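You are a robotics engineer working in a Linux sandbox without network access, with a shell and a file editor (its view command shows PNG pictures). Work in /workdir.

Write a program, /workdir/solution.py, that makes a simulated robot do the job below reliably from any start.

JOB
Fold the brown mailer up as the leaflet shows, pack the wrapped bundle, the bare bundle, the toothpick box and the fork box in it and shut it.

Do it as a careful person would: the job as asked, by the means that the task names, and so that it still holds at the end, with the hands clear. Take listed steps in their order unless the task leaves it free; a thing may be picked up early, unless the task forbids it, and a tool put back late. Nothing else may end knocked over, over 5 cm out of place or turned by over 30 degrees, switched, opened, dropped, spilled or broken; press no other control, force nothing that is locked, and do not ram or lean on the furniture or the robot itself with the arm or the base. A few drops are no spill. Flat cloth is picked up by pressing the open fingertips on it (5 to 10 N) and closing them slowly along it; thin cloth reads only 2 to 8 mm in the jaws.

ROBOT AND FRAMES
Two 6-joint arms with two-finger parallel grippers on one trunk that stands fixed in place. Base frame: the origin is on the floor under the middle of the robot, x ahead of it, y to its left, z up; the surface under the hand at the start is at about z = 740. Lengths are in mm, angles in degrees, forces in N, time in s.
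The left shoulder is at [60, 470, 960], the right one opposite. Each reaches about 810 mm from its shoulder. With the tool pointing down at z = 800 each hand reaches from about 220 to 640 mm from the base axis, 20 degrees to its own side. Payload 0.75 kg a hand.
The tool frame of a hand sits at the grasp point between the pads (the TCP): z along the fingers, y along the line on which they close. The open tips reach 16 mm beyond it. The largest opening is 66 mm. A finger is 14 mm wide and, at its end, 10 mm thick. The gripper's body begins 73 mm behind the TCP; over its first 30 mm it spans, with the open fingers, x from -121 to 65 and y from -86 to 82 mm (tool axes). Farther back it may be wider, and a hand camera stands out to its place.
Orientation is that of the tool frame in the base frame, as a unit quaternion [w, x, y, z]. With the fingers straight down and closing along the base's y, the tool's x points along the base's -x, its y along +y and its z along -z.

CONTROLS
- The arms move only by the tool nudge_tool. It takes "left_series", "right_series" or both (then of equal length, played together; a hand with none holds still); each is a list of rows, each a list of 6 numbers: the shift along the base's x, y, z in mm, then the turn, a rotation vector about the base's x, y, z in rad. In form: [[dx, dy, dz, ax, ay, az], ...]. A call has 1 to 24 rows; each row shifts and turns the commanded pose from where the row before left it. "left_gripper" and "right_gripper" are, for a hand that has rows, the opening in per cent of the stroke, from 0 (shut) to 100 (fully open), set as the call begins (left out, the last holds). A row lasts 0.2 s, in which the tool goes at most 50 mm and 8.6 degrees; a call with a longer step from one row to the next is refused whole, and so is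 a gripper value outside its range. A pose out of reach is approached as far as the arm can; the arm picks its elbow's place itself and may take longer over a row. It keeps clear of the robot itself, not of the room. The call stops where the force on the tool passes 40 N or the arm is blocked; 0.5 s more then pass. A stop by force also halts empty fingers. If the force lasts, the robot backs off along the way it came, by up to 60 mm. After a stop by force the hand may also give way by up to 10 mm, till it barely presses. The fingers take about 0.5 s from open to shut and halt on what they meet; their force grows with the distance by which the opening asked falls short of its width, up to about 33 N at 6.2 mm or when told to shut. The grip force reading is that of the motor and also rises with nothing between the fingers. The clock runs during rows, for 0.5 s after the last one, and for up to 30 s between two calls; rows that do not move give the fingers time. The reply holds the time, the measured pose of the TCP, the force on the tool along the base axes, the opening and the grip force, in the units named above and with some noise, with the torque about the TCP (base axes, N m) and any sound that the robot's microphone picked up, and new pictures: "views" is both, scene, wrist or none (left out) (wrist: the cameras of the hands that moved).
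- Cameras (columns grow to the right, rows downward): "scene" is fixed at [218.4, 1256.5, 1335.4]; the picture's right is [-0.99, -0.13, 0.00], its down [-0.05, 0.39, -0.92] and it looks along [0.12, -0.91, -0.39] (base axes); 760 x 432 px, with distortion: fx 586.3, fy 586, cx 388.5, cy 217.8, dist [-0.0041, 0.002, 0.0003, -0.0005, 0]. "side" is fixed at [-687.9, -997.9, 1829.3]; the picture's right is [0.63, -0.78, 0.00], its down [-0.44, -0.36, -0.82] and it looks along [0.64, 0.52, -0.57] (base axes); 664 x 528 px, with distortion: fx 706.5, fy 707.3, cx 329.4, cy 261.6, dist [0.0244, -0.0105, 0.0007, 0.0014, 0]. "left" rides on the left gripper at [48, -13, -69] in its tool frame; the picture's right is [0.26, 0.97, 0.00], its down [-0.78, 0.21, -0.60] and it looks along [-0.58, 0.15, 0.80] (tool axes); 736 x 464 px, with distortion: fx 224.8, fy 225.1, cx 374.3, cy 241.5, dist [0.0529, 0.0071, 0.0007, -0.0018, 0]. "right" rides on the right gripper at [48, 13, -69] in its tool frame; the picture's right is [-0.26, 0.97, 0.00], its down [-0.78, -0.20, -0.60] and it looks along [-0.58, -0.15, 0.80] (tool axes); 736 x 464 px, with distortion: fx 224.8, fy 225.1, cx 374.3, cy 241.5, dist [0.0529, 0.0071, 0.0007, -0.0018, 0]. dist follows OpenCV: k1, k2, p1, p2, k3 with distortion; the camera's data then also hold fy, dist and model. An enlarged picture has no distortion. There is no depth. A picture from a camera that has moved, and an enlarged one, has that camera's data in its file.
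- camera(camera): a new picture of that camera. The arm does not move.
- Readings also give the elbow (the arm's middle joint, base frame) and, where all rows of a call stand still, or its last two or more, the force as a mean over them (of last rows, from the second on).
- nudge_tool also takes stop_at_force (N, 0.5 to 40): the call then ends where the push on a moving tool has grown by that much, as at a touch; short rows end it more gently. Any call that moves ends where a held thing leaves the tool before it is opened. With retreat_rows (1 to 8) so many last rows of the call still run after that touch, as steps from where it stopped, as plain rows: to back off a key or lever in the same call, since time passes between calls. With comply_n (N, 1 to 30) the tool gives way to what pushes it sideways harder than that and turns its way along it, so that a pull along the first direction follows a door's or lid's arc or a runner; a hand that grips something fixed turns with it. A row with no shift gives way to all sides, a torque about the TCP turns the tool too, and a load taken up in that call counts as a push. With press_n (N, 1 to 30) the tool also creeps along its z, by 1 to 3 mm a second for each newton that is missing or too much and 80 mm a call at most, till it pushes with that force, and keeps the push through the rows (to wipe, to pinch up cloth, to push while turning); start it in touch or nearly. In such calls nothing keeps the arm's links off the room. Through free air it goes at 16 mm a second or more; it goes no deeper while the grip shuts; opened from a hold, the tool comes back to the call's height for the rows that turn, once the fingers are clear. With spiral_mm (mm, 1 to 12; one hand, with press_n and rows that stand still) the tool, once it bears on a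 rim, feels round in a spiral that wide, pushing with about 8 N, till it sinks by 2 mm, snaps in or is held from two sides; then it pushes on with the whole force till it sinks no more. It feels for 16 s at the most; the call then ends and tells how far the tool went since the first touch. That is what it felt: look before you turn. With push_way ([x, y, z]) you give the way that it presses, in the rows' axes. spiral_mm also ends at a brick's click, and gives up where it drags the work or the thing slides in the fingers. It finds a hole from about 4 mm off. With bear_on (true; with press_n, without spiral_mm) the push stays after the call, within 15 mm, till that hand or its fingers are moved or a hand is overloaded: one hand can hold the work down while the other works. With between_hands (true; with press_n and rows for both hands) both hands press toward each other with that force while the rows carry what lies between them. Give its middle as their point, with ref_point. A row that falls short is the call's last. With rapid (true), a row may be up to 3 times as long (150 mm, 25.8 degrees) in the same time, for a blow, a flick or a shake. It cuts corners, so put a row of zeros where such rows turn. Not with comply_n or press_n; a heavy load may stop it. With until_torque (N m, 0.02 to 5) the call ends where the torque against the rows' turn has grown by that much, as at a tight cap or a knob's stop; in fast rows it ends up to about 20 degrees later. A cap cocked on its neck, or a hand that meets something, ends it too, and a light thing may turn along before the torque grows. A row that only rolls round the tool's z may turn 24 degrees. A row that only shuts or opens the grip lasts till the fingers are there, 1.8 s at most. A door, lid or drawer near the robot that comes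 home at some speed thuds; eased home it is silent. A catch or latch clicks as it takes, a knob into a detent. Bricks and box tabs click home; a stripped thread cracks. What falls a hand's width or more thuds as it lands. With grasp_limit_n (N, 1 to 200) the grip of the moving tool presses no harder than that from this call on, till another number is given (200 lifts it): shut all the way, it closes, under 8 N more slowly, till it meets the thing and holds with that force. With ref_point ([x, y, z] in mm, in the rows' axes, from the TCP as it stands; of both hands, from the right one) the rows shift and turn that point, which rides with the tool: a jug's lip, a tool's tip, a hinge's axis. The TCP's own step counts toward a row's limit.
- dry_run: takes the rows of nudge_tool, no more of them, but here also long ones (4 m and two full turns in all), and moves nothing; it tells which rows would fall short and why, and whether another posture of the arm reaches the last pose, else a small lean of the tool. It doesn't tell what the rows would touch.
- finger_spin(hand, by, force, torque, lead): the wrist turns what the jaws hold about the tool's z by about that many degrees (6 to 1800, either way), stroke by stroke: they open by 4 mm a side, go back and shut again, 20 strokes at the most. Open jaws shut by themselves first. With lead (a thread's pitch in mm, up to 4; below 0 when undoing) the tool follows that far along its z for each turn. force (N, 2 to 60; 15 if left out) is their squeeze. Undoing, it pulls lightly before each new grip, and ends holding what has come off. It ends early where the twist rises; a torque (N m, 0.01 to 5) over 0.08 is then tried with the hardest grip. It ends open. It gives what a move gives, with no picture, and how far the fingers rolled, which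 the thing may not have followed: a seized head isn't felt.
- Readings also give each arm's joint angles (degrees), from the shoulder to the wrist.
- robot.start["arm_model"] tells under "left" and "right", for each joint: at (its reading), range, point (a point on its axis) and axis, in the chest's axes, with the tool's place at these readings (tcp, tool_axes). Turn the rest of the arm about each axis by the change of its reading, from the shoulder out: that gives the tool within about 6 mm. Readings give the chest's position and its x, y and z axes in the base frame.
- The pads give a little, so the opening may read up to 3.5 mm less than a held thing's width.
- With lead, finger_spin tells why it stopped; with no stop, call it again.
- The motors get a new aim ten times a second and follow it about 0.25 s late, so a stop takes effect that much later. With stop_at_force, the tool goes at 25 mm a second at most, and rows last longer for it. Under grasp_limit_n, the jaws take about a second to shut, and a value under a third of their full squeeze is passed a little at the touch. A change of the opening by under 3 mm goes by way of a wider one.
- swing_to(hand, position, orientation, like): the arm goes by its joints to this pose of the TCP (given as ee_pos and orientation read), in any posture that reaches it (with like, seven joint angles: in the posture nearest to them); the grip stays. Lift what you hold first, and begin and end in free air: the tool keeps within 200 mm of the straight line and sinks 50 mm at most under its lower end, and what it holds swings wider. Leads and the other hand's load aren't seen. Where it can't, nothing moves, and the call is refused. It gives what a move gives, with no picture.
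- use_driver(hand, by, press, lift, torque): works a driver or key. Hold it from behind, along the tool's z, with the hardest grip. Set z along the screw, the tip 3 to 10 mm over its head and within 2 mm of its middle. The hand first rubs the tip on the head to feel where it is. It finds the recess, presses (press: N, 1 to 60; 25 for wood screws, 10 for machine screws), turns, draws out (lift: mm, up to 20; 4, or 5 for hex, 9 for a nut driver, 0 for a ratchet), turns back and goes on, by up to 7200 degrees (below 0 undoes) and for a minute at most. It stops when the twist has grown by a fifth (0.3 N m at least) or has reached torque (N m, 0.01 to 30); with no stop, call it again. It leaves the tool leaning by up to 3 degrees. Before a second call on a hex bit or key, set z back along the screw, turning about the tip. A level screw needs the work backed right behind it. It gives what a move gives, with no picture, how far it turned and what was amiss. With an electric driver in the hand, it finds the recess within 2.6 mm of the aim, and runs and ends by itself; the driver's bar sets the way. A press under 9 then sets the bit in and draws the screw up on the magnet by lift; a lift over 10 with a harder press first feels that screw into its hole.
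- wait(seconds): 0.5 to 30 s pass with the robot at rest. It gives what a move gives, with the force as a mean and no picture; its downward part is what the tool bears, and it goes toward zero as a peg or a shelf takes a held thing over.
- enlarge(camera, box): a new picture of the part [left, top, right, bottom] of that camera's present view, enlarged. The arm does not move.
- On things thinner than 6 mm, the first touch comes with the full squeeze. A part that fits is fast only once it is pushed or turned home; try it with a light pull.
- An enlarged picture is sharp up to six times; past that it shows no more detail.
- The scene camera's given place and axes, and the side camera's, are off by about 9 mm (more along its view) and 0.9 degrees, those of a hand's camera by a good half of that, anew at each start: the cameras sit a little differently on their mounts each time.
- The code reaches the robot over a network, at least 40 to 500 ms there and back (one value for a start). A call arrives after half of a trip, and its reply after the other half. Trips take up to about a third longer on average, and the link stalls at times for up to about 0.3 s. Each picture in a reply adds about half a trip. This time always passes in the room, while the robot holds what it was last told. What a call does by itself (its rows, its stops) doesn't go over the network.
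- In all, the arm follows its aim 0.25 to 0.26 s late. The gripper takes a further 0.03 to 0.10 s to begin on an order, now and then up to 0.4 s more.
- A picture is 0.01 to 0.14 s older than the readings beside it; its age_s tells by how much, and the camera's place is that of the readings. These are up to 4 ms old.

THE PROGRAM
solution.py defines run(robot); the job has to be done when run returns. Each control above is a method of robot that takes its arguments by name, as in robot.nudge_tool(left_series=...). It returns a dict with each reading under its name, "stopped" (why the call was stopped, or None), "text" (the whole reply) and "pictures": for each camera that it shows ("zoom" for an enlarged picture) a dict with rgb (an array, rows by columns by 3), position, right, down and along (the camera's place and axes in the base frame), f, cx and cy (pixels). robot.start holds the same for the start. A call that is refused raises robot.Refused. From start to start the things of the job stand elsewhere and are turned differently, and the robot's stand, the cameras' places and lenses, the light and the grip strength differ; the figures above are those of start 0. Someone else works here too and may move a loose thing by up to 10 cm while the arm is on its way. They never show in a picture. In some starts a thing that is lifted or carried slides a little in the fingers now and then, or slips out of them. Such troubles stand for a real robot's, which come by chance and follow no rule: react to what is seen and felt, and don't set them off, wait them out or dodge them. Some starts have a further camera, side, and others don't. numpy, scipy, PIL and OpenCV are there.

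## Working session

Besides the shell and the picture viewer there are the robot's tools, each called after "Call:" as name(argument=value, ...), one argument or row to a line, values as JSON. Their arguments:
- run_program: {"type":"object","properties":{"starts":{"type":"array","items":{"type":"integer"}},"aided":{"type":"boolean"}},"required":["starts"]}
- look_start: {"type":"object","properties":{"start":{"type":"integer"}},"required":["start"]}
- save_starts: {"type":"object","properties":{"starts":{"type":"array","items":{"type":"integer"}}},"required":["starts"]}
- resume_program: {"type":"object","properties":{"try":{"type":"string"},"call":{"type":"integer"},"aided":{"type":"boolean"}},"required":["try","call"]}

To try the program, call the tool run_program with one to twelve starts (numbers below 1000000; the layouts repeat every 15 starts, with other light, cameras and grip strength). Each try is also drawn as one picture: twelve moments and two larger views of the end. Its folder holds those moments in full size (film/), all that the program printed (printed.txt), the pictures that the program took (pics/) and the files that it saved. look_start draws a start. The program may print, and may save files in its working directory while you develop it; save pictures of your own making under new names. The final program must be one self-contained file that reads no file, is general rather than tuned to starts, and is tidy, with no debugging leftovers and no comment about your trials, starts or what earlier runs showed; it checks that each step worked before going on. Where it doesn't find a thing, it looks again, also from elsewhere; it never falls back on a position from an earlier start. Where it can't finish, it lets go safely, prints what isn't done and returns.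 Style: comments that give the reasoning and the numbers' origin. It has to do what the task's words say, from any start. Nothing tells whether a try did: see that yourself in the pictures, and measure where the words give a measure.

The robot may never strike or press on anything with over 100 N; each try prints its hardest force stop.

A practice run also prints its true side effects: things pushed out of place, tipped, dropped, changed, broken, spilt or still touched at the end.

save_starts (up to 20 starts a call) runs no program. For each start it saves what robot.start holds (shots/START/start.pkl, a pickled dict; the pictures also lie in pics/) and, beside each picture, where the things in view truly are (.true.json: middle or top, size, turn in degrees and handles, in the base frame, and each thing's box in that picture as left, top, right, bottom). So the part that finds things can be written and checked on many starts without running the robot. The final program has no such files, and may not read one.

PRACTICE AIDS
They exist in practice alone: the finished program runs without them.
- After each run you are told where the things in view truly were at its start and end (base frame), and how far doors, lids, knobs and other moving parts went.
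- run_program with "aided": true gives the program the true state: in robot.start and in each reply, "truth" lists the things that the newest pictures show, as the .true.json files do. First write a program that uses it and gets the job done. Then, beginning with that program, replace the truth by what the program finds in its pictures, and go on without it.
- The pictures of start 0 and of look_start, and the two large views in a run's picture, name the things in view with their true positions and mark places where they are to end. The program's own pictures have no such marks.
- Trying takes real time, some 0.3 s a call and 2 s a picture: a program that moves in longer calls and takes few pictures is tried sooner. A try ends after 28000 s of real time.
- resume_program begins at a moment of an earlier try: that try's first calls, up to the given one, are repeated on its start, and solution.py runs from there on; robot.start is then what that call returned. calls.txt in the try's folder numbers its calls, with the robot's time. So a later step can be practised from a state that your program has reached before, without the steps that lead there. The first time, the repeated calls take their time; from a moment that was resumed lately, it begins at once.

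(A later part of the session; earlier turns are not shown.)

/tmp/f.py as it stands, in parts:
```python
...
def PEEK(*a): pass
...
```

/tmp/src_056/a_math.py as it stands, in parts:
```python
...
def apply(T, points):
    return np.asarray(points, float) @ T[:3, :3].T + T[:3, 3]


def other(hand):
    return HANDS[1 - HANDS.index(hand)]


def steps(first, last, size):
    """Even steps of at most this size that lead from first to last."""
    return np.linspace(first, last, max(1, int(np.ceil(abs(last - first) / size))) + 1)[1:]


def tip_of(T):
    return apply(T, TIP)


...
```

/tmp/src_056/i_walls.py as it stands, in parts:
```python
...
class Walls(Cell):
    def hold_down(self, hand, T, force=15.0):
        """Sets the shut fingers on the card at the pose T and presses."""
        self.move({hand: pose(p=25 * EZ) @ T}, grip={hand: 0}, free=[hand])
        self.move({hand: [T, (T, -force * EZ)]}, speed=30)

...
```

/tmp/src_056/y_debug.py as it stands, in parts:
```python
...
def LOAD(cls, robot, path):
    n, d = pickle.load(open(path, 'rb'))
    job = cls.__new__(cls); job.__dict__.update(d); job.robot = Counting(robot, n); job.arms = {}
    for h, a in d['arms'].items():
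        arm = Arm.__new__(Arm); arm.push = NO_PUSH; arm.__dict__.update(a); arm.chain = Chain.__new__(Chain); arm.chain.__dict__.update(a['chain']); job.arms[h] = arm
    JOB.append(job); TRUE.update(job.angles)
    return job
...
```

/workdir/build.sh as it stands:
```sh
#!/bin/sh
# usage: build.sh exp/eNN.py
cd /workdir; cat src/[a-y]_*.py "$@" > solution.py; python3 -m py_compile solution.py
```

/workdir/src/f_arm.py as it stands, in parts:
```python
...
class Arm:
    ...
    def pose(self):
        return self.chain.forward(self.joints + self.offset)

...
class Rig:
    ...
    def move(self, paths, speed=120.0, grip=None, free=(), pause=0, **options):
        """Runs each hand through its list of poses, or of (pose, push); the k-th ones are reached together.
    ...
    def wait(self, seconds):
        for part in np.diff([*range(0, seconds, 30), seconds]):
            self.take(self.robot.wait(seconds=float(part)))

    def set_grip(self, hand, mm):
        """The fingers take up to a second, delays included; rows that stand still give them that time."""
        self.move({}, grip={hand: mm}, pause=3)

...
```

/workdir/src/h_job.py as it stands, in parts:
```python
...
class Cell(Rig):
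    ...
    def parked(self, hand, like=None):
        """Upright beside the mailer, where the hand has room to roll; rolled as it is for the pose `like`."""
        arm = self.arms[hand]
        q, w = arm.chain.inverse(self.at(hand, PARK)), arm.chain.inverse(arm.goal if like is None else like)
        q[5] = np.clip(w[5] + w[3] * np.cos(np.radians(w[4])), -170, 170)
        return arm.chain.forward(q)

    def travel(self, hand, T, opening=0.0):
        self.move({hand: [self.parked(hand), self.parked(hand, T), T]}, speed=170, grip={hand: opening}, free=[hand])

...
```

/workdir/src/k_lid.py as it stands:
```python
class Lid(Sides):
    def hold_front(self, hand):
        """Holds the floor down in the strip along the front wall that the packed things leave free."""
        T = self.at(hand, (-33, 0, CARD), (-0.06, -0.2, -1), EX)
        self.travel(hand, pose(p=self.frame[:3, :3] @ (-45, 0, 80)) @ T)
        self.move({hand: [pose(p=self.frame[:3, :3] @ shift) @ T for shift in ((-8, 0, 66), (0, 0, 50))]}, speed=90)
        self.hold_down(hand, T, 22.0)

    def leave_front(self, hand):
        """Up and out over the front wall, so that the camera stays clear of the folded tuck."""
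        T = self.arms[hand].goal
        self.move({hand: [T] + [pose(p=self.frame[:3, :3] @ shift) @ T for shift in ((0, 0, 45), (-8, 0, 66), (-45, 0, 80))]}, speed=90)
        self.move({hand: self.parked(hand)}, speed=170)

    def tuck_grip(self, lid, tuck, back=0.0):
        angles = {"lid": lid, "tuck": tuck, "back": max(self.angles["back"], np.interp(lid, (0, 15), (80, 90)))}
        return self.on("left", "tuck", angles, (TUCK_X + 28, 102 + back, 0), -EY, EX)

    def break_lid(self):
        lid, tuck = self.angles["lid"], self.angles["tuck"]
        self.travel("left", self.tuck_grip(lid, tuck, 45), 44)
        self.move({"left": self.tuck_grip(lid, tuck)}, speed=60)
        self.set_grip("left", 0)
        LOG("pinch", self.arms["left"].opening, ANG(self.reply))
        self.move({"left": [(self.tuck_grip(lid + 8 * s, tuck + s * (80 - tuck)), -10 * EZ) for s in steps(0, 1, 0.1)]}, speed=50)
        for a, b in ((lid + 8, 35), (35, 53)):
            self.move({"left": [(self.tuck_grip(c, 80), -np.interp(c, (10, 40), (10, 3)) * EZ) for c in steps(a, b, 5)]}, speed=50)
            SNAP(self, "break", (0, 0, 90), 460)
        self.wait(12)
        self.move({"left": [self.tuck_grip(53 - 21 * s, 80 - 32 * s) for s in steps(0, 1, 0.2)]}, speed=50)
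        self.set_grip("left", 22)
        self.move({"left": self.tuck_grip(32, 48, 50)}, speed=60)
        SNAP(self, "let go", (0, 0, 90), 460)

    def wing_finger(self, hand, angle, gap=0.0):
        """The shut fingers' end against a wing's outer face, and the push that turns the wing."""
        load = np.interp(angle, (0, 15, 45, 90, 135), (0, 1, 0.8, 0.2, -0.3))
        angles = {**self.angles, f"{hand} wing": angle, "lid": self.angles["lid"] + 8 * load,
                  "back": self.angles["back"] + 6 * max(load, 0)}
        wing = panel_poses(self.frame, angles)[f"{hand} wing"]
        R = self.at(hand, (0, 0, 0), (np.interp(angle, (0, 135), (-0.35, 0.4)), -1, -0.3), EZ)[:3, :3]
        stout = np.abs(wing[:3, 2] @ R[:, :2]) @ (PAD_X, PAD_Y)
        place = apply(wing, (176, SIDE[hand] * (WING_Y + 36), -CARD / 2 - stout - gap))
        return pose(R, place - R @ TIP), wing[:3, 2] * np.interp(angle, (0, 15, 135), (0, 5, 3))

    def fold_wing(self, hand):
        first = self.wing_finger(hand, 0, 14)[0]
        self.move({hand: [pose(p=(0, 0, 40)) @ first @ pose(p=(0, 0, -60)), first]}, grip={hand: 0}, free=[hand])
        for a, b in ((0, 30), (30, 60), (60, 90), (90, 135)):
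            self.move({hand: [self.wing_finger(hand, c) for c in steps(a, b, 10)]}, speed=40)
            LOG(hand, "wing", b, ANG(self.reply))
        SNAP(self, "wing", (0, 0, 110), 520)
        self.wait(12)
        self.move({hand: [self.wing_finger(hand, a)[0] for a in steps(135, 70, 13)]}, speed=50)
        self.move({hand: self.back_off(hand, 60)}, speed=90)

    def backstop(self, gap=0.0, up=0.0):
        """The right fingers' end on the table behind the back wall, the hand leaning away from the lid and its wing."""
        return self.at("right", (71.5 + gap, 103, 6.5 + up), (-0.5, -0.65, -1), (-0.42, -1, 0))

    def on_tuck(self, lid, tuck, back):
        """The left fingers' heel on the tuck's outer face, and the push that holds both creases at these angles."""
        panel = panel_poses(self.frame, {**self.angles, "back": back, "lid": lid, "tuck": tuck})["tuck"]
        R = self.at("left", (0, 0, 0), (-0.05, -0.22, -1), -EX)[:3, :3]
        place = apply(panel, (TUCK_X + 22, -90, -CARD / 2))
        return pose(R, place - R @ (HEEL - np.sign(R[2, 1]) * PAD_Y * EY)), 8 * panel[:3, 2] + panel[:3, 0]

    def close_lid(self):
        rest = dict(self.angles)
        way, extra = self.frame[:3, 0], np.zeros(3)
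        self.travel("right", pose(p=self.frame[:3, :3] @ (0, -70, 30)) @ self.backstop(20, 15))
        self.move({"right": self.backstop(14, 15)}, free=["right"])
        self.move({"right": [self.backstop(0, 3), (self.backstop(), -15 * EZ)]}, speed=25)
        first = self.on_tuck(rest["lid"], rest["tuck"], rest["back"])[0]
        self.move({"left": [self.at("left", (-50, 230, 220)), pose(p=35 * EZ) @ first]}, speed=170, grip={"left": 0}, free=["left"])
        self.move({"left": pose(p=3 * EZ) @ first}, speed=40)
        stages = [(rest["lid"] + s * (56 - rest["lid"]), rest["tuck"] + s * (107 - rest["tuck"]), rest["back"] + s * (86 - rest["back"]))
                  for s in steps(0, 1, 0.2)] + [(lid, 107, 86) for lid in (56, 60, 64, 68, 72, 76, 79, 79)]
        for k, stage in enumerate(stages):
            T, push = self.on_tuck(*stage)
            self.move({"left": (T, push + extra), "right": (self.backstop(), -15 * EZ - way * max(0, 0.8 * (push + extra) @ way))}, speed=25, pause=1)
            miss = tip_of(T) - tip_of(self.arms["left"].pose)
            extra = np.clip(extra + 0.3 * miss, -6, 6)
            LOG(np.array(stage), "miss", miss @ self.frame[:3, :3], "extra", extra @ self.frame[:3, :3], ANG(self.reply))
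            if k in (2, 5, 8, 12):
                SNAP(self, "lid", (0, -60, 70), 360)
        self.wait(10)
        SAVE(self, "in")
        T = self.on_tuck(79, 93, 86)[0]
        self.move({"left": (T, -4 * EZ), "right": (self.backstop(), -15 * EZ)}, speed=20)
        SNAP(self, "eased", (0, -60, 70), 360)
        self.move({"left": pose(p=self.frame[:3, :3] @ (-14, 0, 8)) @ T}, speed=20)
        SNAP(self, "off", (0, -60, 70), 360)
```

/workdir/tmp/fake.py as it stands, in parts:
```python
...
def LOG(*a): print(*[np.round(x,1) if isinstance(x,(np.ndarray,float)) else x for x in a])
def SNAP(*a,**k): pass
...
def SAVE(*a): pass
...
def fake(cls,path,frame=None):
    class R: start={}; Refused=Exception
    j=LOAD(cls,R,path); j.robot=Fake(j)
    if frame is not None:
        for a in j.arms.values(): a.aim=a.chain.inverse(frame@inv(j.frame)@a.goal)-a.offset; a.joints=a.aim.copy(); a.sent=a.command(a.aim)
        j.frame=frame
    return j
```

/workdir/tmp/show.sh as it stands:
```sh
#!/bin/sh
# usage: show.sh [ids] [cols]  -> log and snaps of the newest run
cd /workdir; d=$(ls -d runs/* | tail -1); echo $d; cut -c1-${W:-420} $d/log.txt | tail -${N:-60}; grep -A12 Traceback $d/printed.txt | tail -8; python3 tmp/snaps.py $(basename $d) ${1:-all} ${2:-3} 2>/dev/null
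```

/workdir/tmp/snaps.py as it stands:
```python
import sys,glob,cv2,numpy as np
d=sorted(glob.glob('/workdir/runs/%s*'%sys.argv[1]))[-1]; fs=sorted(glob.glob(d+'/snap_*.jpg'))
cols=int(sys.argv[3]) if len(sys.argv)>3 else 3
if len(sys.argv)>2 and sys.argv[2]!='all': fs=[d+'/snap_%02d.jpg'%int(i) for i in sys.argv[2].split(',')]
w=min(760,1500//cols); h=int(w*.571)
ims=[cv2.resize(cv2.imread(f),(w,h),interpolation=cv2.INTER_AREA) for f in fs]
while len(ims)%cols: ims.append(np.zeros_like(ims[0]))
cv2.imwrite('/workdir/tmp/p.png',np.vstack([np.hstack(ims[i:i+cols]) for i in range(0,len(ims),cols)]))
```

```bash
cd /workdir; sh tmp/show.sh all 3
```

```text
runs/059_start4
pinch 2.00 | 360,54,742/4/1
SNAP 1 break lid=24 tuck=89 Lwing=78 Rtop=95 | 363,55,744/6/2 L [10.6 -0.2 9.1] op2.2 R [-0.5 0.6 1.2] op0.1
  #250 t=908.4 L [-28.5 100.3 140.7] err [22.8 -1.7 36.5] F [0 2 5] op 1.8 R [-51.0 -253.9 116.3] err [-0.5 0.9 1.3] F [1 0 -1] STOPPED stopped in row 12 (left hand): the force on the tool passed its limit at 40 N (the readings are from after the stop); the commanded pose is now the measured one tuck=101 Lwing=81 Rwing=72 | 354,51,747/2/5
TROUBLE stopped in row 12 (left hand): the force on the tool passed its limit at 40 N (the readings are from after the stop); the commanded pose is now the measured one
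SNAP 2 trouble  L [0.0 0.0 0.0] op1.8 R [0.0 0.0 0.0] op0.1
```

View /workdir/tmp/p.png

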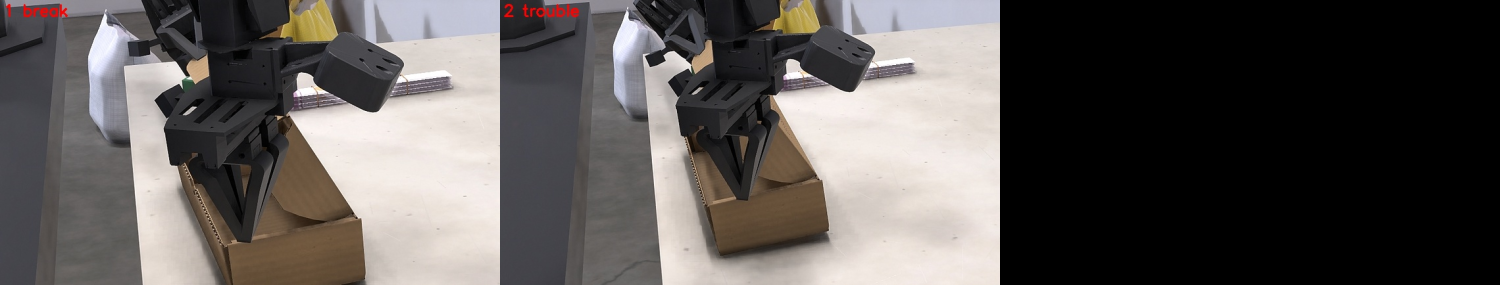

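```bash
cd /workdir; python3 - <<'E'
s=open('src/k_lid.py').read()
s=s.replace("(0, 15, 45, 90, 135), (0, 1, 0.8, 0.2, -0.3))","(0, 15, 45, 90, 135), (0, 0.6, 0.5, 0.2, -0.6))")
s=s.replace("np.interp(angle, (0, 15, 135), (0, 5, 3))","np.interp(angle, (0, 15, 90, 135, 150), (0, 4, 3, 4, 6))")
s=s.replace("((0, 30), (30, 60), (60, 90), (90, 135))","((0, 60), (60, 120), (120, 135), (135, 143), (143, 150))")
s=s.replace("""        SNAP(self, "wing", (0, 0, 110), 520)
        self.wait(12)
        self.move({hand: [self.wing_finger(hand, a)[0] for a in steps(135, 70, 13)]}, speed=50)""","""        self.wait(30)
        LOG(ANG(self.reply))
        self.move({hand: [self.wing_finger(hand, a)[0] for a in steps(150, 72, 13)]}, speed=50)""")
s=s.replace("""        for a, b in ((lid + 8, 35), (35, 53)):
            self.move({"left": [(self.tuck_grip(c, 80), -np.interp(c, (10, 40), (10, 3)) * EZ) for c in steps(a, b, 5)]}, speed=50)
            SNAP(self, "break", (0, 0, 90), 460)
""","""        for c in steps(lid + 8, 53, 6):
            self.move({"left": (self.tuck_grip(c, 80), -np.interp(c, (10, 40), (10, 3)) * EZ)}, speed=40)
            LOG("break", c, (tip_of(self.arms["left"].pose) - tip_of(self.arms["left"].goal)) @ self.frame[:3, :3], ANG(self.reply))
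        SNAP(self, "break", (0, 0, 90), 460)
""")
open('src/k_lid.py','w').write(s)
E
cat > exp/e26.py <<'E'


def go(robot):
    j=LOAD(Lid,robot,'/workdir/runs/056_start4/ck_Eleft.pkl'); QUIET[0]=1; ANG(robot.start)
    for h in ('right','left'):
        j.hold_front(other(h)); j.fold_wing(h); j.move({h:j.parked(h)}); j.leave_front(other(h)); PEEK(j)
    SAVE(j,'wings')
    j.break_lid(); j.move({'left':j.at('left',(-50,240,190))}); PEEK(j); SAVE(j,'broken')
    j.close_lid()
    j.wait(10); LOG(ANG(j.reply))
E
./build.sh exp/e26.py
```

```text
(no output)
```

Call:
resume_program(
  try="056_start4",
  call=195,
  aided=true,
)

```text
start 4: the program ran to its end; ended at 969 s after 64 calls; force stops 0; side effects: none; picture: runs/060_start4/film.png
truly, at the start (base frame, mm): brown mailer middle [379.0, 57.0, 741.0], turned -99.0 degrees; wrapped bundle middle [453.0, 365.0, 750.0], turned -85.0 degrees; brown mailer inside top [383.0, 56.0, 743.0], turned -99.0 degrees; bare bundle middle [526.0, -305.0, 750.0], turned -96.0 degrees; toothpick box middle [355.0, 471.0, 750.0], turned -35.0 degrees; fork box middle [414.0, -402.0, 750.0], turned -6.0 degrees; brown mailer right wall top middle [347.0, -138.0, 741.0], turned to 0.0 degrees (shut 90.0, open 0.0); brown mailer right inner wall middle [342.0, -169.0, 741.0], turned to 0.0 degrees (shut 90.0, open 0.0); brown mailer right outer wall middle [352.0, -107.0, 741.0], turned to 0.0 degrees (shut 90.0, open 0.0); brown mailer left front ear middle [323.0, 226.0, 741.0], turned to -0.0 degrees (shut 90.0, open 0.0); brown mailer left outer wall middle [406.0, 221.0, 741.0], turned to 0.0 degrees (shut 90.0, open 0.0); brown mailer right front ear middle [272.0, -86.0, 741.0], turned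 to -0.0 degrees (shut 90.0, open 0.0); brown mailer left wall top middle [411.0, 252.0, 741.0], turned to 0.0 degrees (shut 90.0, open 0.0); brown mailer left inner wall middle [416.0, 283.0, 741.0], turned to 0.0 degrees (shut 90.0, open 0.0); brown mailer right back ear middle [435.0, -113.0, 741.0], turned to 0.0 degrees (shut 90.0, open 0.0); brown mailer left back ear middle [486.0, 200.0, 741.0], turned to 0.0 degrees (shut 90.0, open 0.0)
truly, at the end (base frame, mm): brown mailer middle [380.0, 60.0, 741.0], turned -86.0 degrees; wrapped bundle middle [522.0, 399.0, 750.0], turned -84.0 degrees; brown mailer inside top [384.0, 60.0, 743.0], turned -86.0 degrees; bare bundle middle [526.0, -305.0, 750.0], turned -96.0 degrees; toothpick box middle [355.0, 471.0, 750.0], turned -35.0 degrees; fork box middle [414.0, -402.0, 750.0], turned -6.0 degrees; brown mailer right back ear middle [421.0, -71.0, 768.0], turned to 89.5 degrees (shut 90.0, open 0.0); brown mailer right wall top middle [391.0, -74.0, 799.0], turned to 77.3 degrees (shut 90.0, open 0.0); brown mailer right lid wing middle [397.0, -63.0, 833.0], turned to 95.3 degrees (shut 90.0, open 0.0); brown mailer right outer wall middle [391.0, -77.0, 770.0], turned to 89.7 degrees (shut 90.0, open 0.0); brown mailer right inner wall middle [390.0, -70.0, 772.0], turned to 101.8 degrees (shut 90.0, open 0.0); brown mailer right front ear middle [357.0, -76.0, 771.0], turned to 89.5 degrees (shut 90.0, open 0.0); brown mailer left lid wing middle [378.0, 182.0, 833.0], turned to 100.9 degrees (shut 90.0, open 0.0); brown mailer back wall middle [435.0, 64.0, 770.0], turned to 91.3 degrees (shut 90.0, open 0.0); brown mailer left wall top middle [370.0, 194.0, 799.0], turned to 86.2 degrees (shut 90.0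, open 0.0); brown mailer lid middle [405.0, 62.0, 844.0], turned to 31.7 degrees (shut 90.0, open 0.0)
truly, parts that move: brown mailer right wall top turns from 90 (shut) to 0 (open) degrees: 0 at the start, 0 to 79.5 on the way, 77.3 at the end; brown mailer right inner wall turns from 90 (shut) to 0 (open) degrees: 0 at the start, 0 to 101.8 on the way, 101.8 at the end; brown mailer right outer wall turns from 90 (shut) to 0 (open) degrees: 0 at the start, 0 to 89.7 on the way, 89.7 at the end; brown mailer left front ear turns from 90 (shut) to 0 (open) degrees: -0 at the start, -0 to 89.4 on the way, 89.4 at the end; brown mailer left outer wall turns from 90 (shut) to 0 (open) degrees: 0 at the start, 0 to 89.5 on the way, 89.5 at the end; brown mailer right front ear turns from 90 (shut) to 0 (open) degrees: -0 at the start, -0 to 89.5 on the way, 89.5 at the end; brown mailer left wall top turns from 90 (shut) to 0 (open) degrees: 0 at the start, 0 to 87.2 on the way, 86.2 at the end; brown mailer left inner wall turns from 90 (shut) to 0 (open) degrees: 0 at the start, 0 to 93.1 on the way, 93.1 at the end
```

```bash
cd /workdir; sh tmp/show.sh all 3
```

```text
runs/060_start4
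right wing 60 back=91 lid=4 Rwing=54 Rtop=79 Rinner=100
right wing 120 back=89 Rwing=121
right wing 135 back=88 lid=-4 Rwing=140
right wing 143 back=86 Rwing=154
right wing 150 back=85 Rwing=158
back=84 Rwing=159 | 362,58,741/4/0
PEEK moved [-0.7 0.0] -0.0 lid=-1 Rwing=96
left wing 60 back=91 lid=4 Lwing=58 Ltop=86 Linner=93 | 362,59,741/4/0
left wing 120 Lwing=141 Rinner=102
left wing 135 back=89 lid=-4 Lwing=156
left wing 143 back=88 Lwing=164
left wing 150 back=87 Lwing=168
back=86
PEEK moved [0.7 1.0] -0.0 lid=-1 Lwing=101 Rtop=77
CHECKPOINT wings call 233 real 187
pinch 2.10 lid=-0 | 356,58,743/4/2
break 12.57 [0.0 -2.0 -2.4] lid=18 tuck=74 | 367,58,741/4/0
break 18.35 [-0.1 -2.1 -2.3] lid=21 | 367,58,742/3/0
break 24.13 [0.5 -2.0 -2.8] lid=27 | 367,58,741/3/0
break 29.90 [1.8 -1.6 -2.8] lid=32 | 368,59,742/4/0
break 35.67 [1.8 -2.0 -2.0] lid=37 | 368,58,742/4/1
break 41.45 [1.8 -1.9 -1.0] lid=42 | 367,58,743/4/1
break 47.23 [1.5 -2.0 -2.1] lid=48 | 368,58,743/4/1
break 53.00 [1.7 -2.7 -1.1] lid=54 tuck=69 | 379,58,748/4/7
SNAP 1 break tuck=68 | 381,58,750/4/8 L [1.7 -2.7 -1.1] op1.8 R [1.1 -0.5 2.6] op0.1
SNAP 2 let go lid=32 tuck=36 | 380,60,741/4/0 L [2.2 -1.3 0.9] op22.1 R [1.3 -0.4 4.1] op0.1
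PEEK moved [18.0 -0.2] 0.3 
CHECKPOINT broken call 256 real 270
TROUBLE the right arm does not reach far enough
SNAP 3 trouble back=91 L [-2.1 0.1 -1.3] op22.1 R [-0.3 -0.1 -0.0] op0.1
```

View /workdir/tmp/p.png

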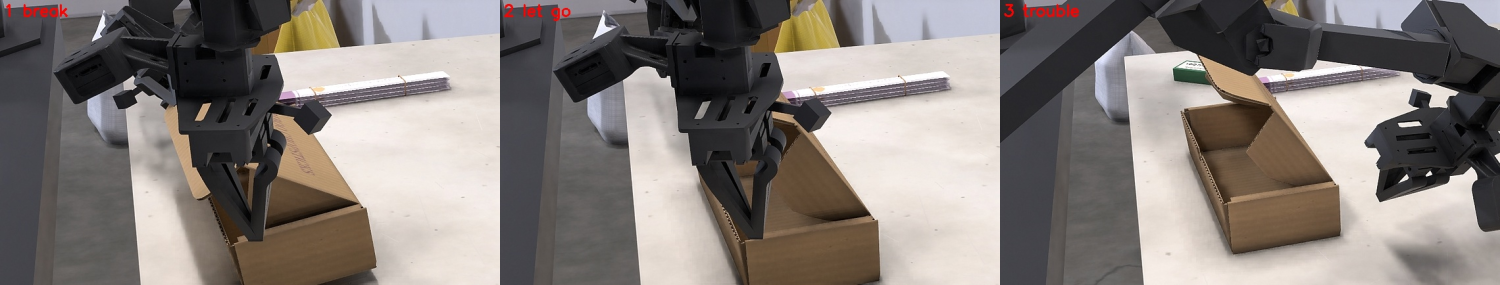

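```bash
cd /workdir; python3 - <<'E'
s=open('src/k_lid.py').read()
a=s.index("        self.move({\"left\": [(self.tuck_grip(lid + 8 * s"); b=s.index("    def wing_finger(")
s=s[:a]+'''        self.move({"left": [(self.tuck_grip(lid + s * (16 - lid), tuck + s * (80 - tuck)), -10 * EZ) for s in steps(0, 1, 0.1)]}, speed=50)
        self.wait(10)
        for c in steps(16, 54, 6):
            self.move({"left": (self.tuck_grip(c, np.interp(c, (25, 54), (80, 60))), -np.interp(c, (16, 40), (10, 5)) * EZ)}, speed=40)
            LOG("break", c, (tip_of(self.arms["left"].pose) - tip_of(self.arms["left"].goal)) @ self.frame[:3, :3], ANG(self.reply))
        self.wait(12)
        self.move({"left": [self.tuck_grip(54 - 22 * s, 60 - 14 * s) for s in steps(0, 1, 0.2)]}, speed=50)
        self.set_grip("left", 22)
        self.move({"left": self.tuck_grip(32, 46, 50)}, speed=60)
        SNAP(self, "let go", (0, 0, 90), 460)

'''+s[b:]
old=s[s.index('        self.travel("right", pose(p=self.frame[:3, :3] @ (0, -70, 30))'):s.index('        first = self.on_tuck(rest')]
s=s.replace(old,'        stop = self.arms["right"].goal\n')
s=s.replace("    def on_tuck(","    def set_backstop(self):\n"+old+"\n    def on_tuck(")
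s=s.replace('"right": (self.backstop(), -15 * EZ - way','"right": (stop, -15 * EZ - way').replace('(T, -4 * EZ), "right": (self.backstop(), -15 * EZ)','(T, -4 * EZ), "right": (stop, -15 * EZ)')
s=s.replace('rest["back"] + s * (86 - rest["back"]))','rest["back"])').replace("[(lid, 107, 86) for","[(lid, 107, rest['back']) for").replace("(56, 60, 64, 68, 72, 76, 79, 79)","(53, 56, 60, 64, 68, 72, 75, 75)").replace("s * (56 - rest","s * (50 - rest").replace("self.on_tuck(79, 93, 86)","self.on_tuck(75, 97, rest['back'])")
open('src/k_lid.py','w').write(s)
E
cat > exp/e26.py <<'E'


def go(robot):
    j=LOAD(Lid,robot,'/workdir/runs/060_start4/ck_wings.pkl'); QUIET[0]=1; ANG(robot.start)
    j.set_backstop()
    j.break_lid(); j.move({'left':j.at('left',(-50,240,190))}); PEEK(j); j.angles['back']=91; SAVE(j,'broken')
    j.close_lid()
    j.wait(10); LOG(ANG(j.reply))
E
./build.sh exp/e26.py
```

```text
(no output)
```

Call:
resume_program(
  try="060_start4",
  call=233,
  aided=true,
)

```text
start 4: the program ran to its end; ended at 1026 s after 50 calls; force stops 0; side effects: sample box back is still touched; sample box flap is still touched; post bench is still touched; picture: runs/061_start4/film.png
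truly, at the start (base frame, mm): brown mailer middle [379.0, 57.0, 741.0], turned -99.0 degrees; wrapped bundle middle [453.0, 365.0, 750.0], turned -85.0 degrees; brown mailer inside top [383.0, 56.0, 743.0], turned -99.0 degrees; bare bundle middle [526.0, -305.0, 750.0], turned -96.0 degrees; toothpick box middle [355.0, 471.0, 750.0], turned -35.0 degrees; fork box middle [414.0, -402.0, 750.0], turned -6.0 degrees; brown mailer right wall top middle [347.0, -138.0, 741.0], turned to 0.0 degrees (shut 90.0, open 0.0); brown mailer right inner wall middle [342.0, -169.0, 741.0], turned to 0.0 degrees (shut 90.0, open 0.0); brown mailer right outer wall middle [352.0, -107.0, 741.0], turned to 0.0 degrees (shut 90.0, open 0.0); brown mailer left front ear middle [323.0, 226.0, 741.0], turned to -0.0 degrees (shut 90.0, open 0.0); brown mailer left outer wall middle [406.0, 221.0, 741.0], turned to 0.0 degrees (shut 90.0, open 0.0); brown mailer right front ear middle [272.0, -86.0, 741.0], turned to -0.0 degrees (shut 90.0, open 0.0); brown mailer left wall top middle [411.0, 252.0, 741.0], turned to 0.0 degrees (shut 90.0, open 0.0); brown mailer left inner wall middle [416.0, 283.0, 741.0], turned to 0.0 degrees (shut 90.0, open 0.0); brown mailer right back ear middle [435.0, -113.0, 741.0], turned to 0.0 degrees (shut 90.0, open 0.0); brown mailer left back ear middle [486.0, 200.0, 741.0], turned to 0.0 degrees (shut 90.0, open 0.0)
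truly, at the end (base frame, mm): brown mailer middle [365.0, 58.0, 742.0], turned -86.0 degrees; wrapped bundle middle [522.0, 399.0, 750.0], turned -84.0 degrees; brown mailer inside top [369.0, 59.0, 743.0], turned -86.0 degrees; bare bundle middle [526.0, -305.0, 750.0], turned -96.0 degrees; toothpick box middle [355.0, 471.0, 750.0], turned -35.0 degrees; fork box middle [414.0, -402.0, 750.0], turned -6.0 degrees; brown mailer right back ear middle [406.0, -73.0, 769.0], turned to 89.5 degrees (shut 90.0, open 0.0); brown mailer right inner wall middle [374.0, -72.0, 772.0], turned to 101.7 degrees (shut 90.0, open 0.0); brown mailer right outer wall middle [375.0, -79.0, 770.0], turned to 89.6 degrees (shut 90.0, open 0.0); brown mailer right lid wing middle [372.0, -66.0, 799.0], turned to 95.1 degrees (shut 90.0, open 0.0); brown mailer right wall top middle [375.0, -76.0, 799.0], turned to 77.4 degrees (shut 90.0, open 0.0); brown mailer right front ear middle [341.0, -78.0, 771.0], turned to 89.5 degrees (shut 90.0, open 0.0); brown mailer tuck flap middle [300.0, 53.0, 824.0], turned to 55.2 degrees (shut 90.0, open 0.0); brown mailer back wall middle [420.0, 63.0, 770.0], turned to 89.0 degrees (shut 90.0, open 0.0); brown mailer front wall middle [306.0, 54.0, 770.0], turned to 84.2 degrees (shut 90.0, open 0.0); brown mailer lid middle [371.0, 59.0, 818.0], turned to 69.5 degrees (shut 90.0, open 0.0)
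truly, parts that move: brown mailer right wall top turns from 90 (shut) to 0 (open) degrees: 0 at the start, 0 to 79.5 on the way, 77.4 at the end; brown mailer right inner wall turns from 90 (shut) to 0 (open) degrees: 0 at the start, 0 to 101.7 on the way, 101.7 at the end; brown mailer right outer wall turns from 90 (shut) to 0 (open) degrees: 0 at the start, 0 to 89.6 on the way, 89.6 at the end; brown mailer left front ear turns from 90 (shut) to 0 (open) degrees: -0 at the start, -0 to 89.4 on the way, 89.4 at the end; brown mailer left outer wall turns from 90 (shut) to 0 (open) degrees: 0 at the start, 0 to 89.5 on the way, 89.5 at the end; brown mailer right front ear turns from 90 (shut) to 0 (open) degrees: -0 at the start, -0 to 89.5 on the way, 89.5 at the end; brown mailer left wall top turns from 90 (shut) to 0 (open) degrees: 0 at the start, 0 to 87.2 on the way, 86.2 at the end; brown mailer left inner wall turns from 90 (shut) to 0 (open) degrees: 0 at the start, 0 to 93.1 on the way, 93.1 at the end
```

```bash
cd /workdir; sh tmp/show.sh all 3
```

```text
runs/061_start4
  NEAR go:set_backstop:1078 #237 R d405/table 22@9/10
pinch 1.70 | 358,58,743/4/2
break 21.43 [0.1 -2.0 -1.8] back=87 tuck=78 | 358,58,741/4/0
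break 26.86 [-0.6 -2.5 -2.4] tuck=76
break 32.29 [-0.7 -2.6 -2.6] | 359,58,741/4/0
break 37.71 [0.6 -2.7 -2.1] 
break 43.14 [0.5 -3.0 -2.0] | 360,58,742/4/0
break 48.57 [0.8 -3.0 -2.6] | 360,58,741/4/0
break 54.00 [0.6 -2.8 -2.8] | 359,58,742/4/0
SNAP 1 let go back=89 tuck=44 | 358,59,741/4/0 L [1.1 -2.5 0.2] op21.9 R [1.1 -0.4 -1.3] op0.1
PEEK moved [-4.3 0.3] 0.1 lid=34
CHECKPOINT broken call 258 real 277
[37.1 56.9 91.0] miss [2.7 -0.0 1.4] extra [0.8 -0.0 0.4] lid=42 tuck=49 | 362,59,741/5/0
[40.3 69.4 91.0] miss [-0.8 -0.3 -0.4] extra [0.6 -0.1 0.3] lid=43 tuck=59 | 363,60,741/5/0
[43.6 82.0 91.0] miss [-2.7 -1.0 2.9] extra [-0.2 -0.4 1.2] lid=45 tuck=73 | 364,60,741/4/0
SNAP 2 lid | 365,60,741/4/0 L [2.7 1.0 -2.9] op0.2 R [1.1 -0.4 -1.3] op0.1
[46.8 94.5 91.0] miss [-3.8 -0.4 -0.3] extra [-1.4 -0.5 1.1] lid=47 tuck=78 | 366,59,742/4/0
[50.0 107.0 91.0] miss [-3.2 0.2 -2.1] extra [-2.4 -0.4 0.4] lid=48 tuck=84 | 365,59,742/4/0
[53 107 91] miss [-3.6 0.3 -1.4] extra [-3.4 -0.4 0.0] lid=51 tuck=86 | 365,59,741/4/0
SNAP 3 lid  L [3.6 -0.3 1.4] op0.2 R [1.1 -0.3 -1.2] op0.1
[56 107 91] miss [-3.3 0.4 -1.4] extra [-4.4 -0.2 -0.4] lid=54 tuck=85
[60 107 91] miss [-2.0 0.3 -0.4] extra [-5.0 -0.1 -0.5] lid=58 tuck=82
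[64 107 91] miss [-1.0 0.1 0.4] extra [-5.3 -0.1 -0.4] lid=63 tuck=81 | 365,59,742/4/0
SNAP 4 lid  L [1.0 -0.1 -0.4] op0.2 R [1.1 -0.3 -1.3] op0.1
[68 107 91] miss [-0.6 1.1 -0.6] extra [-5.5 0.2 -0.5] lid=66 tuck=80
[72 107 91] miss [-0.5 1.1 -1.0] extra [-5.7 0.6 -0.8] lid=69
[75 107 91] miss [0.1 1.3 -0.7] extra [-5.6 1.0 -1.0] lid=72 tuck=79
[75 107 91] miss [0.4 1.1 0.5] extra [-5.5 1.3 -0.9] | 365,59,741/4/0
SNAP 5 lid  L [-0.4 -1.1 -0.5] op0.2 R [1.2 -0.3 -1.2] op0.1
CHECKPOINT in call 278 real 319
SNAP 6 eased lid=77 tuck=66 | 366,59,742/4/0 L [-3.3 0.1 -6.2] op0.2 R [1.2 -0.4 -1.3] op0.1
SNAP 7 off lid=71 tuck=55 | 365,58,742/4/0 L [0.8 -1.6 0.6] op0.2 R [1.2 -0.3 -1.3] op0.1
lid=70
```

View /workdir/tmp/p.png

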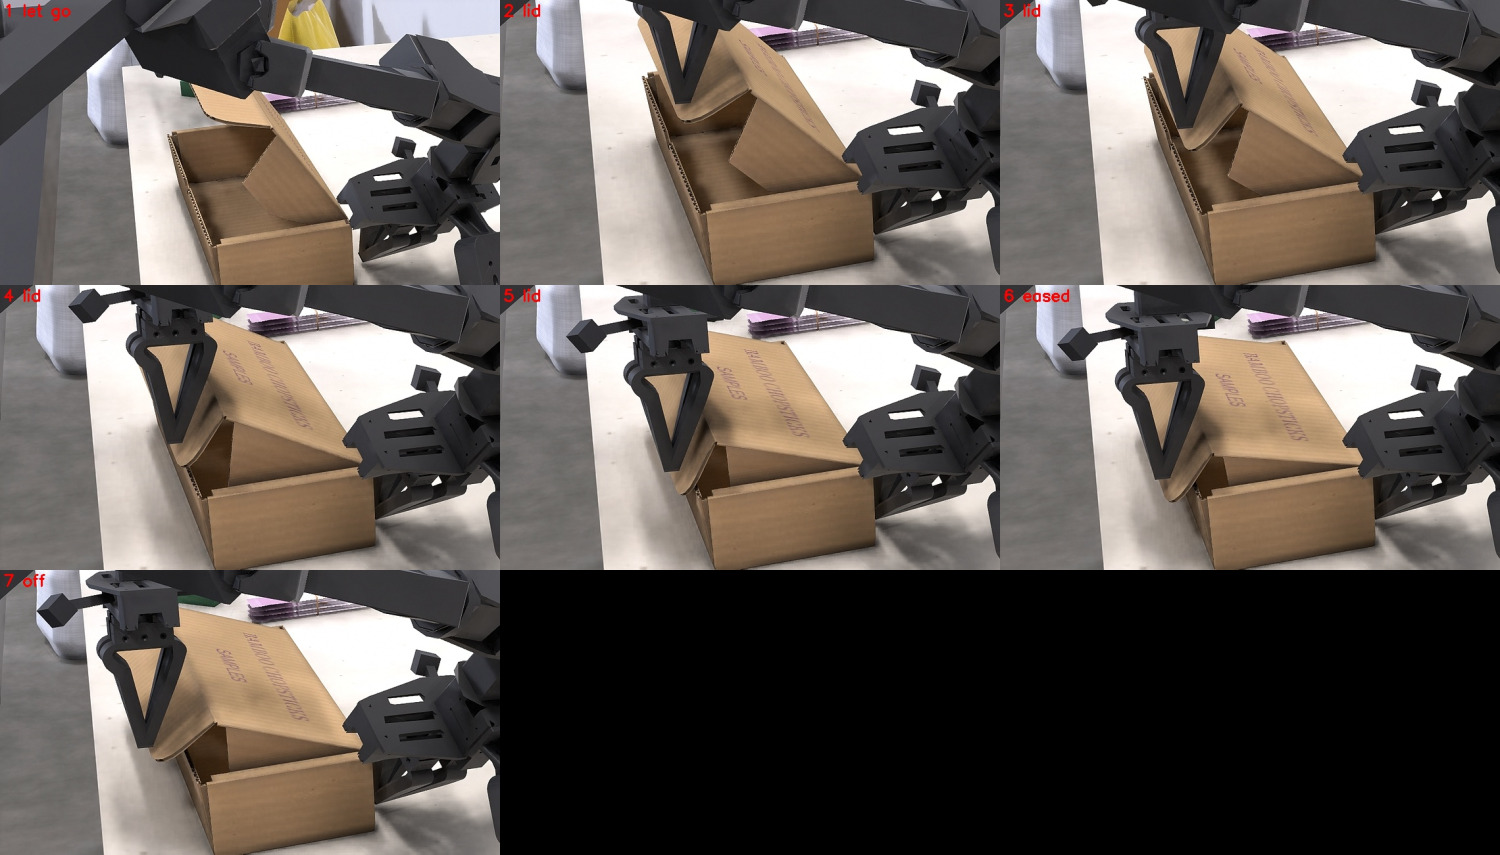

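```bash
cd /workdir; python3 - <<'E'
s=open('src/k_lid.py').read()
a=s.index("    def on_tuck(")
s=s[:a]+'''    def on_tuck(self, hinge, lid, tuck, lean):
        """The left fingers' heel on the tuck's outer face, and its push. Lid and tuck are given by their
        directions, counted from the mailer's X over the top."""
        def way(angle):
            return np.array([np.cos(np.radians(angle)), 0, np.sin(np.radians(angle))])
        place = hinge + (TUCK_X - LID_X) * way(lid) + 22 * way(tuck) - CARD / 2 * way(tuck + 90)
        T = self.at("left", place, (-np.tan(np.radians(lean)), -0.2, -1), -EX, HEEL + PAD_Y * EY)
        return T, self.frame[:3, :3] @ (7 * way(tuck + 90) + 2 * way(tuck))

    def close_lid(self):
        way, stop = self.frame[:3, 0], self.arms["right"].goal
        lid = self.angles["back"] + self.angles["lid"]
        tuck = lid + self.angles["tuck"]
        free = np.array([HALF_DEPTH + WALL * np.cos(np.radians(self.angles["back"])), -92, WALL + 1])
        hinge = np.array([apply(inv(self.frame), tip_of(stop))[0] - 11, -92, WALL + 1])
        first = self.on_tuck(free, lid, tuck, 7)[0]
        self.move({"left": [self.at("left", (-50, 230, 220)), pose(p=35 * EZ) @ first]}, speed=170, grip={"left": 0}, free=["left"])
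        self.move({"left": pose(p=4 * EZ) @ first}, speed=40)
        stages = [(free + s * (hinge - free), lid + s * (145 - lid), tuck + s * (238 - tuck), 7) for s in steps(0, 1, 0.25)]
        stages += [(hinge, *stage) for stage in ((148, 252, 7), (151, 266, 5), (155, 272, 0), (160, 272, 0), (165, 272, 0))]
        for k, stage in enumerate(stages):
            T, push = self.on_tuck(*stage)
            self.move({"left": (T, push), "right": (stop, -15 * EZ - way * max(0, 0.8 * push @ way))}, speed=25)
            LOG(np.array(stage[1:]), "err", (tip_of(self.arms["left"].pose) - tip_of(T)) @ self.frame[:3, :3], ANG(self.reply))
            if k in (3, 5, 8):
                SNAP(self, "lid", (0, -60, 70), 360)
        self.wait(10)
        SAVE(self, "in")
        T = self.on_tuck(hinge, 165, 255, 12)[0]
        self.move({"left": (T, -3 * EZ), "right": (stop, -15 * EZ)}, speed=20)
        SNAP(self, "eased", (0, -60, 70), 360)
        self.move({"left": pose(p=self.frame[:3, :3] @ (-16, 0, 8)) @ T}, speed=20)
        SNAP(self, "off", (0, -60, 70), 360)
'''
open('src/k_lid.py','w').write(s)
E
cat > exp/e26.py <<'E'


def go(robot):
    j=LOAD(Lid,robot,'/workdir/runs/061_start4/ck_broken.pkl'); QUIET[0]=1; j.angles['back']=89; ANG(robot.start)
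    j.close_lid()
    j.wait(10); LOG(ANG(j.reply))
    j.move({'left':pose(p=50*EZ)@j.arms['left'].goal})
    j.hold_down('left',j.at('left',(-25,-40,58),(0,-0.2,-1)),15); LOG(ANG(j.reply)); j.wait(30); SNAP(j,'pressed',(0,-60,70),360)
    j.move({'left':[j.arms['left'].goal,pose(p=50*EZ)@j.arms['left'].goal],'right':[j.arms['right'].goal,j.backstop(30,30)]},speed=30); LOG(ANG(j.reply))
    j.wait(30); LOG(ANG(j.reply)); j.wait(30); SNAP(j,'end',(0,-60,70),360)
E
./build.sh exp/e26.py; python3 - <<'E'
exec(open('/workdir/tmp/fake.py').read())
j=fake(Lid,'/workdir/runs/061_start4/ck_broken.pkl')
T=j.on_tuck(np.array([60,-92,58]),150,260,7)[0]; print(apply(inv(j.frame),tip_of(T)), apply(inv(j.frame)@T,[HEEL+PAD_Y*EY,HEEL-PAD_Y*EY]))
E
```

```text
[ -45.86 -101.15   93.33] [[ -38.91  -92.     90.64]
 [ -38.91 -110.63   94.37]]
```

Call:
resume_program(
  try="061_start4",
  call=258,
  aided=true,
)

```text
start 4: the program ran to its end; ended at 1061 s after 26 calls; force stops 0; side effects: sample box front is still touched; sample box back is still touched; sample box flap is still touched; post bench is still touched; picture: runs/062_start4/film.png
truly, at the start (base frame, mm): brown mailer middle [379.0, 57.0, 741.0], turned -99.0 degrees; wrapped bundle middle [453.0, 365.0, 750.0], turned -85.0 degrees; brown mailer inside top [383.0, 56.0, 743.0], turned -99.0 degrees; bare bundle middle [526.0, -305.0, 750.0], turned -96.0 degrees; toothpick box middle [355.0, 471.0, 750.0], turned -35.0 degrees; fork box middle [414.0, -402.0, 750.0], turned -6.0 degrees; brown mailer right wall top middle [347.0, -138.0, 741.0], turned to 0.0 degrees (shut 90.0, open 0.0); brown mailer right inner wall middle [342.0, -169.0, 741.0], turned to 0.0 degrees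 (shut 90.0, open 0.0); brown mailer right outer wall middle [352.0, -107.0, 741.0], turned to 0.0 degrees (shut 90.0, open 0.0); brown mailer left front ear middle [323.0, 226.0, 741.0], turned to -0.0 degrees (shut 90.0, open 0.0); brown mailer left outer wall middle [406.0, 221.0, 741.0], turned to 0.0 degrees (shut 90.0, open 0.0); brown mailer right front ear middle [272.0, -86.0, 741.0], turned to -0.0 degrees (shut 90.0, open 0.0); brown mailer left wall top middle [411.0, 252.0, 741.0], turned to 0.0 degrees (shut 90.0, open 0.0); brown mailer left inner wall middle [416.0, 283.0, 741.0], turned to 0.0 degrees (shut 90.0, open 0.0); brown mailer right back ear middle [435.0, -113.0, 741.0], turned to 0.0 degrees (shut 90.0, open 0.0); brown mailer left back ear middle [486.0, 200.0, 741.0], turned to 0.0 degrees (shut 90.0, open 0.0)
truly, at the end (base frame, mm): brown mailer middle [413.0, 79.0, 741.0], turned -110.0 degrees; wrapped bundle middle [522.0, 399.0, 750.0], turned -84.0 degrees; brown mailer inside top [417.0, 77.0, 743.0], turned -110.0 degrees; bare bundle middle [526.0, -305.0, 750.0], turned -96.0 degrees; toothpick box middle [355.0, 471.0, 750.0], turned -35.0 degrees; fork box middle [414.0, -402.0, 750.0], turned -6.0 degrees; brown mailer right front ear middle [335.0, -35.0, 771.0], turned to 89.5 degrees (shut 90.0, open 0.0); brown mailer right lid wing middle [372.0, -38.0, 820.0], turned to 95.1 degrees (shut 90.0, open 0.0); brown mailer right wall top middle [367.0, -47.0, 799.0], turned to 77.4 degrees (shut 90.0, open 0.0); brown mailer right inner wall middle [368.0, -44.0, 772.0], turned to 101.7 degrees (shut 90.0, open 0.0); brown mailer right outer wall middle [366.0, -50.0, 770.0], turned to 89.6 degrees (shut 90.0, open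 0.0); brown mailer tuck flap middle [384.0, 90.0, 846.0], turned to 114.1 degrees (shut 90.0, open 0.0); brown mailer front wall middle [358.0, 99.0, 770.0], turned to 83.4 degrees (shut 90.0, open 0.0); brown mailer back wall middle [466.0, 59.0, 770.0], turned to 89.2 degrees (shut 90.0, open 0.0); brown mailer lid middle [428.0, 73.0, 835.0], turned to 48.8 degrees (shut 90.0, open 0.0); brown mailer left lid wing middle [457.0, 192.0, 820.0], turned to 101.7 degrees (shut 90.0, open 0.0)
truly, parts that move: brown mailer right wall top turns from 90 (shut) to 0 (open) degrees: 0 at the start, 0 to 77.6 on the way, 77.4 at the end; brown mailer right inner wall turns from 90 (shut) to 0 (open) degrees: 0 at the start, 0 to 101.7 on the way, 101.7 at the end; brown mailer right outer wall turns from 90 (shut) to 0 (open) degrees: 0 at the start, 0 to 89.6 on the way, 89.6 at the end; brown mailer left front ear turns from 90 (shut) to 0 (open) degrees: -0 at the start, -0 to 89.4 on the way, 89.4 at the end; brown mailer left outer wall turns from 90 (shut) to 0 (open) degrees: 0 at the start, 0 to 89.5 on the way, 89.5 at the end; brown mailer right front ear turns from 90 (shut) to 0 (open) degrees: -0 at the start, -0 to 89.5 on the way, 89.5 at the end; brown mailer left wall top turns from 90 (shut) to 0 (open) degrees: 0 at the start, 0 to 86.2 on the way, 86.2 at the end; brown mailer left inner wall turns from 90 (shut) to 0 (open) degrees: 0 at the start, 0 to 93 on the way, 93 at the end
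```

```bash
cd /workdir; sh tmp/show.sh all 4
```

```text
runs/062_start4
[128.4 185.0 7.0] err [-5.5 -1.5 -1.0] lid=42 tuck=46 | 361,59,741/5/0
[133.9 202.7 7.0] err [-3.5 -1.8 -1.1] lid=47 tuck=57 | 363,59,741/5/0
[139.5 220.3 7.0] err [-2.4 -1.2 -1.4] lid=50 tuck=71 | 364,59,741/5/0
[145.0 238.0 7.0] err [-2.5 -1.7 -1.3] lid=54 tuck=82 | 364,59,742/5/0
SNAP 1 lid | 364,59,741/5/0 L [-2.5 -1.7 -1.3] op0.0 R [1.0 -0.6 -1.3] op0.1
[148 252 7] err [-0.5 -1.3 -0.8] lid=56 tuck=93 | 365,59,742/5/0
[151 266 5] err [0.8 -0.9 0.0] lid=54 tuck=103 | 366,60,742/4/0
SNAP 2 lid  L [0.8 -0.9 0.0] op0.0 R [1.0 -0.6 -1.3] op0.1
[155 272 0] err [11.8 1.7 0.7] lid=41 tuck=116 | 368,61,741/3/0
[160 272 0] err [12.8 1.9 3.6] lid=45 tuck=115 | 369,61,742/2/0
[165 272 0] err [10.9 1.0 4.6] lid=50 tuck=114 | 369,61,742/2/1
SNAP 3 lid  L [10.9 1.0 4.6] op0.0 R [0.8 -0.6 -1.2] op0.1
CHECKPOINT in call 273 real 118
SNAP 4 eased lid=53 tuck=97 | 368,60,741/3/0 L [-5.4 -3.3 -0.0] op0.0 R [0.9 -0.7 -1.3] op0.1
SNAP 5 off lid=50 tuck=80 | 367,60,741/3/0 L [0.5 -4.0 0.8] op0.0 R [0.8 -0.7 -1.3] op0.1
lid=49 tuck=78
  NEAR go:hold_down:816 #280 L fing/tuck 0@2/4; L fing2/tuck 0@2/4; L fing2/lid 0@3/4; L rail/tuck 3@3/4
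  NEAR go:hold_down:817 #281 L rail/tuck 2@0/10; L rail/lid 0@1/10
tuck=115 | 413,78,741/-20/0
SNAP 6 pressed front=83 | 413,79,741/-20/0 L [-2.3 -1.2 0.2] op0.0 R [1.1 -0.6 -1.4] op0.1
TROUBLE the right arm does not reach far enough
SNAP 7 trouble  L [-2.3 -1.2 0.2] op0.0 R [1.1 -0.6 -1.4] op0.1
```

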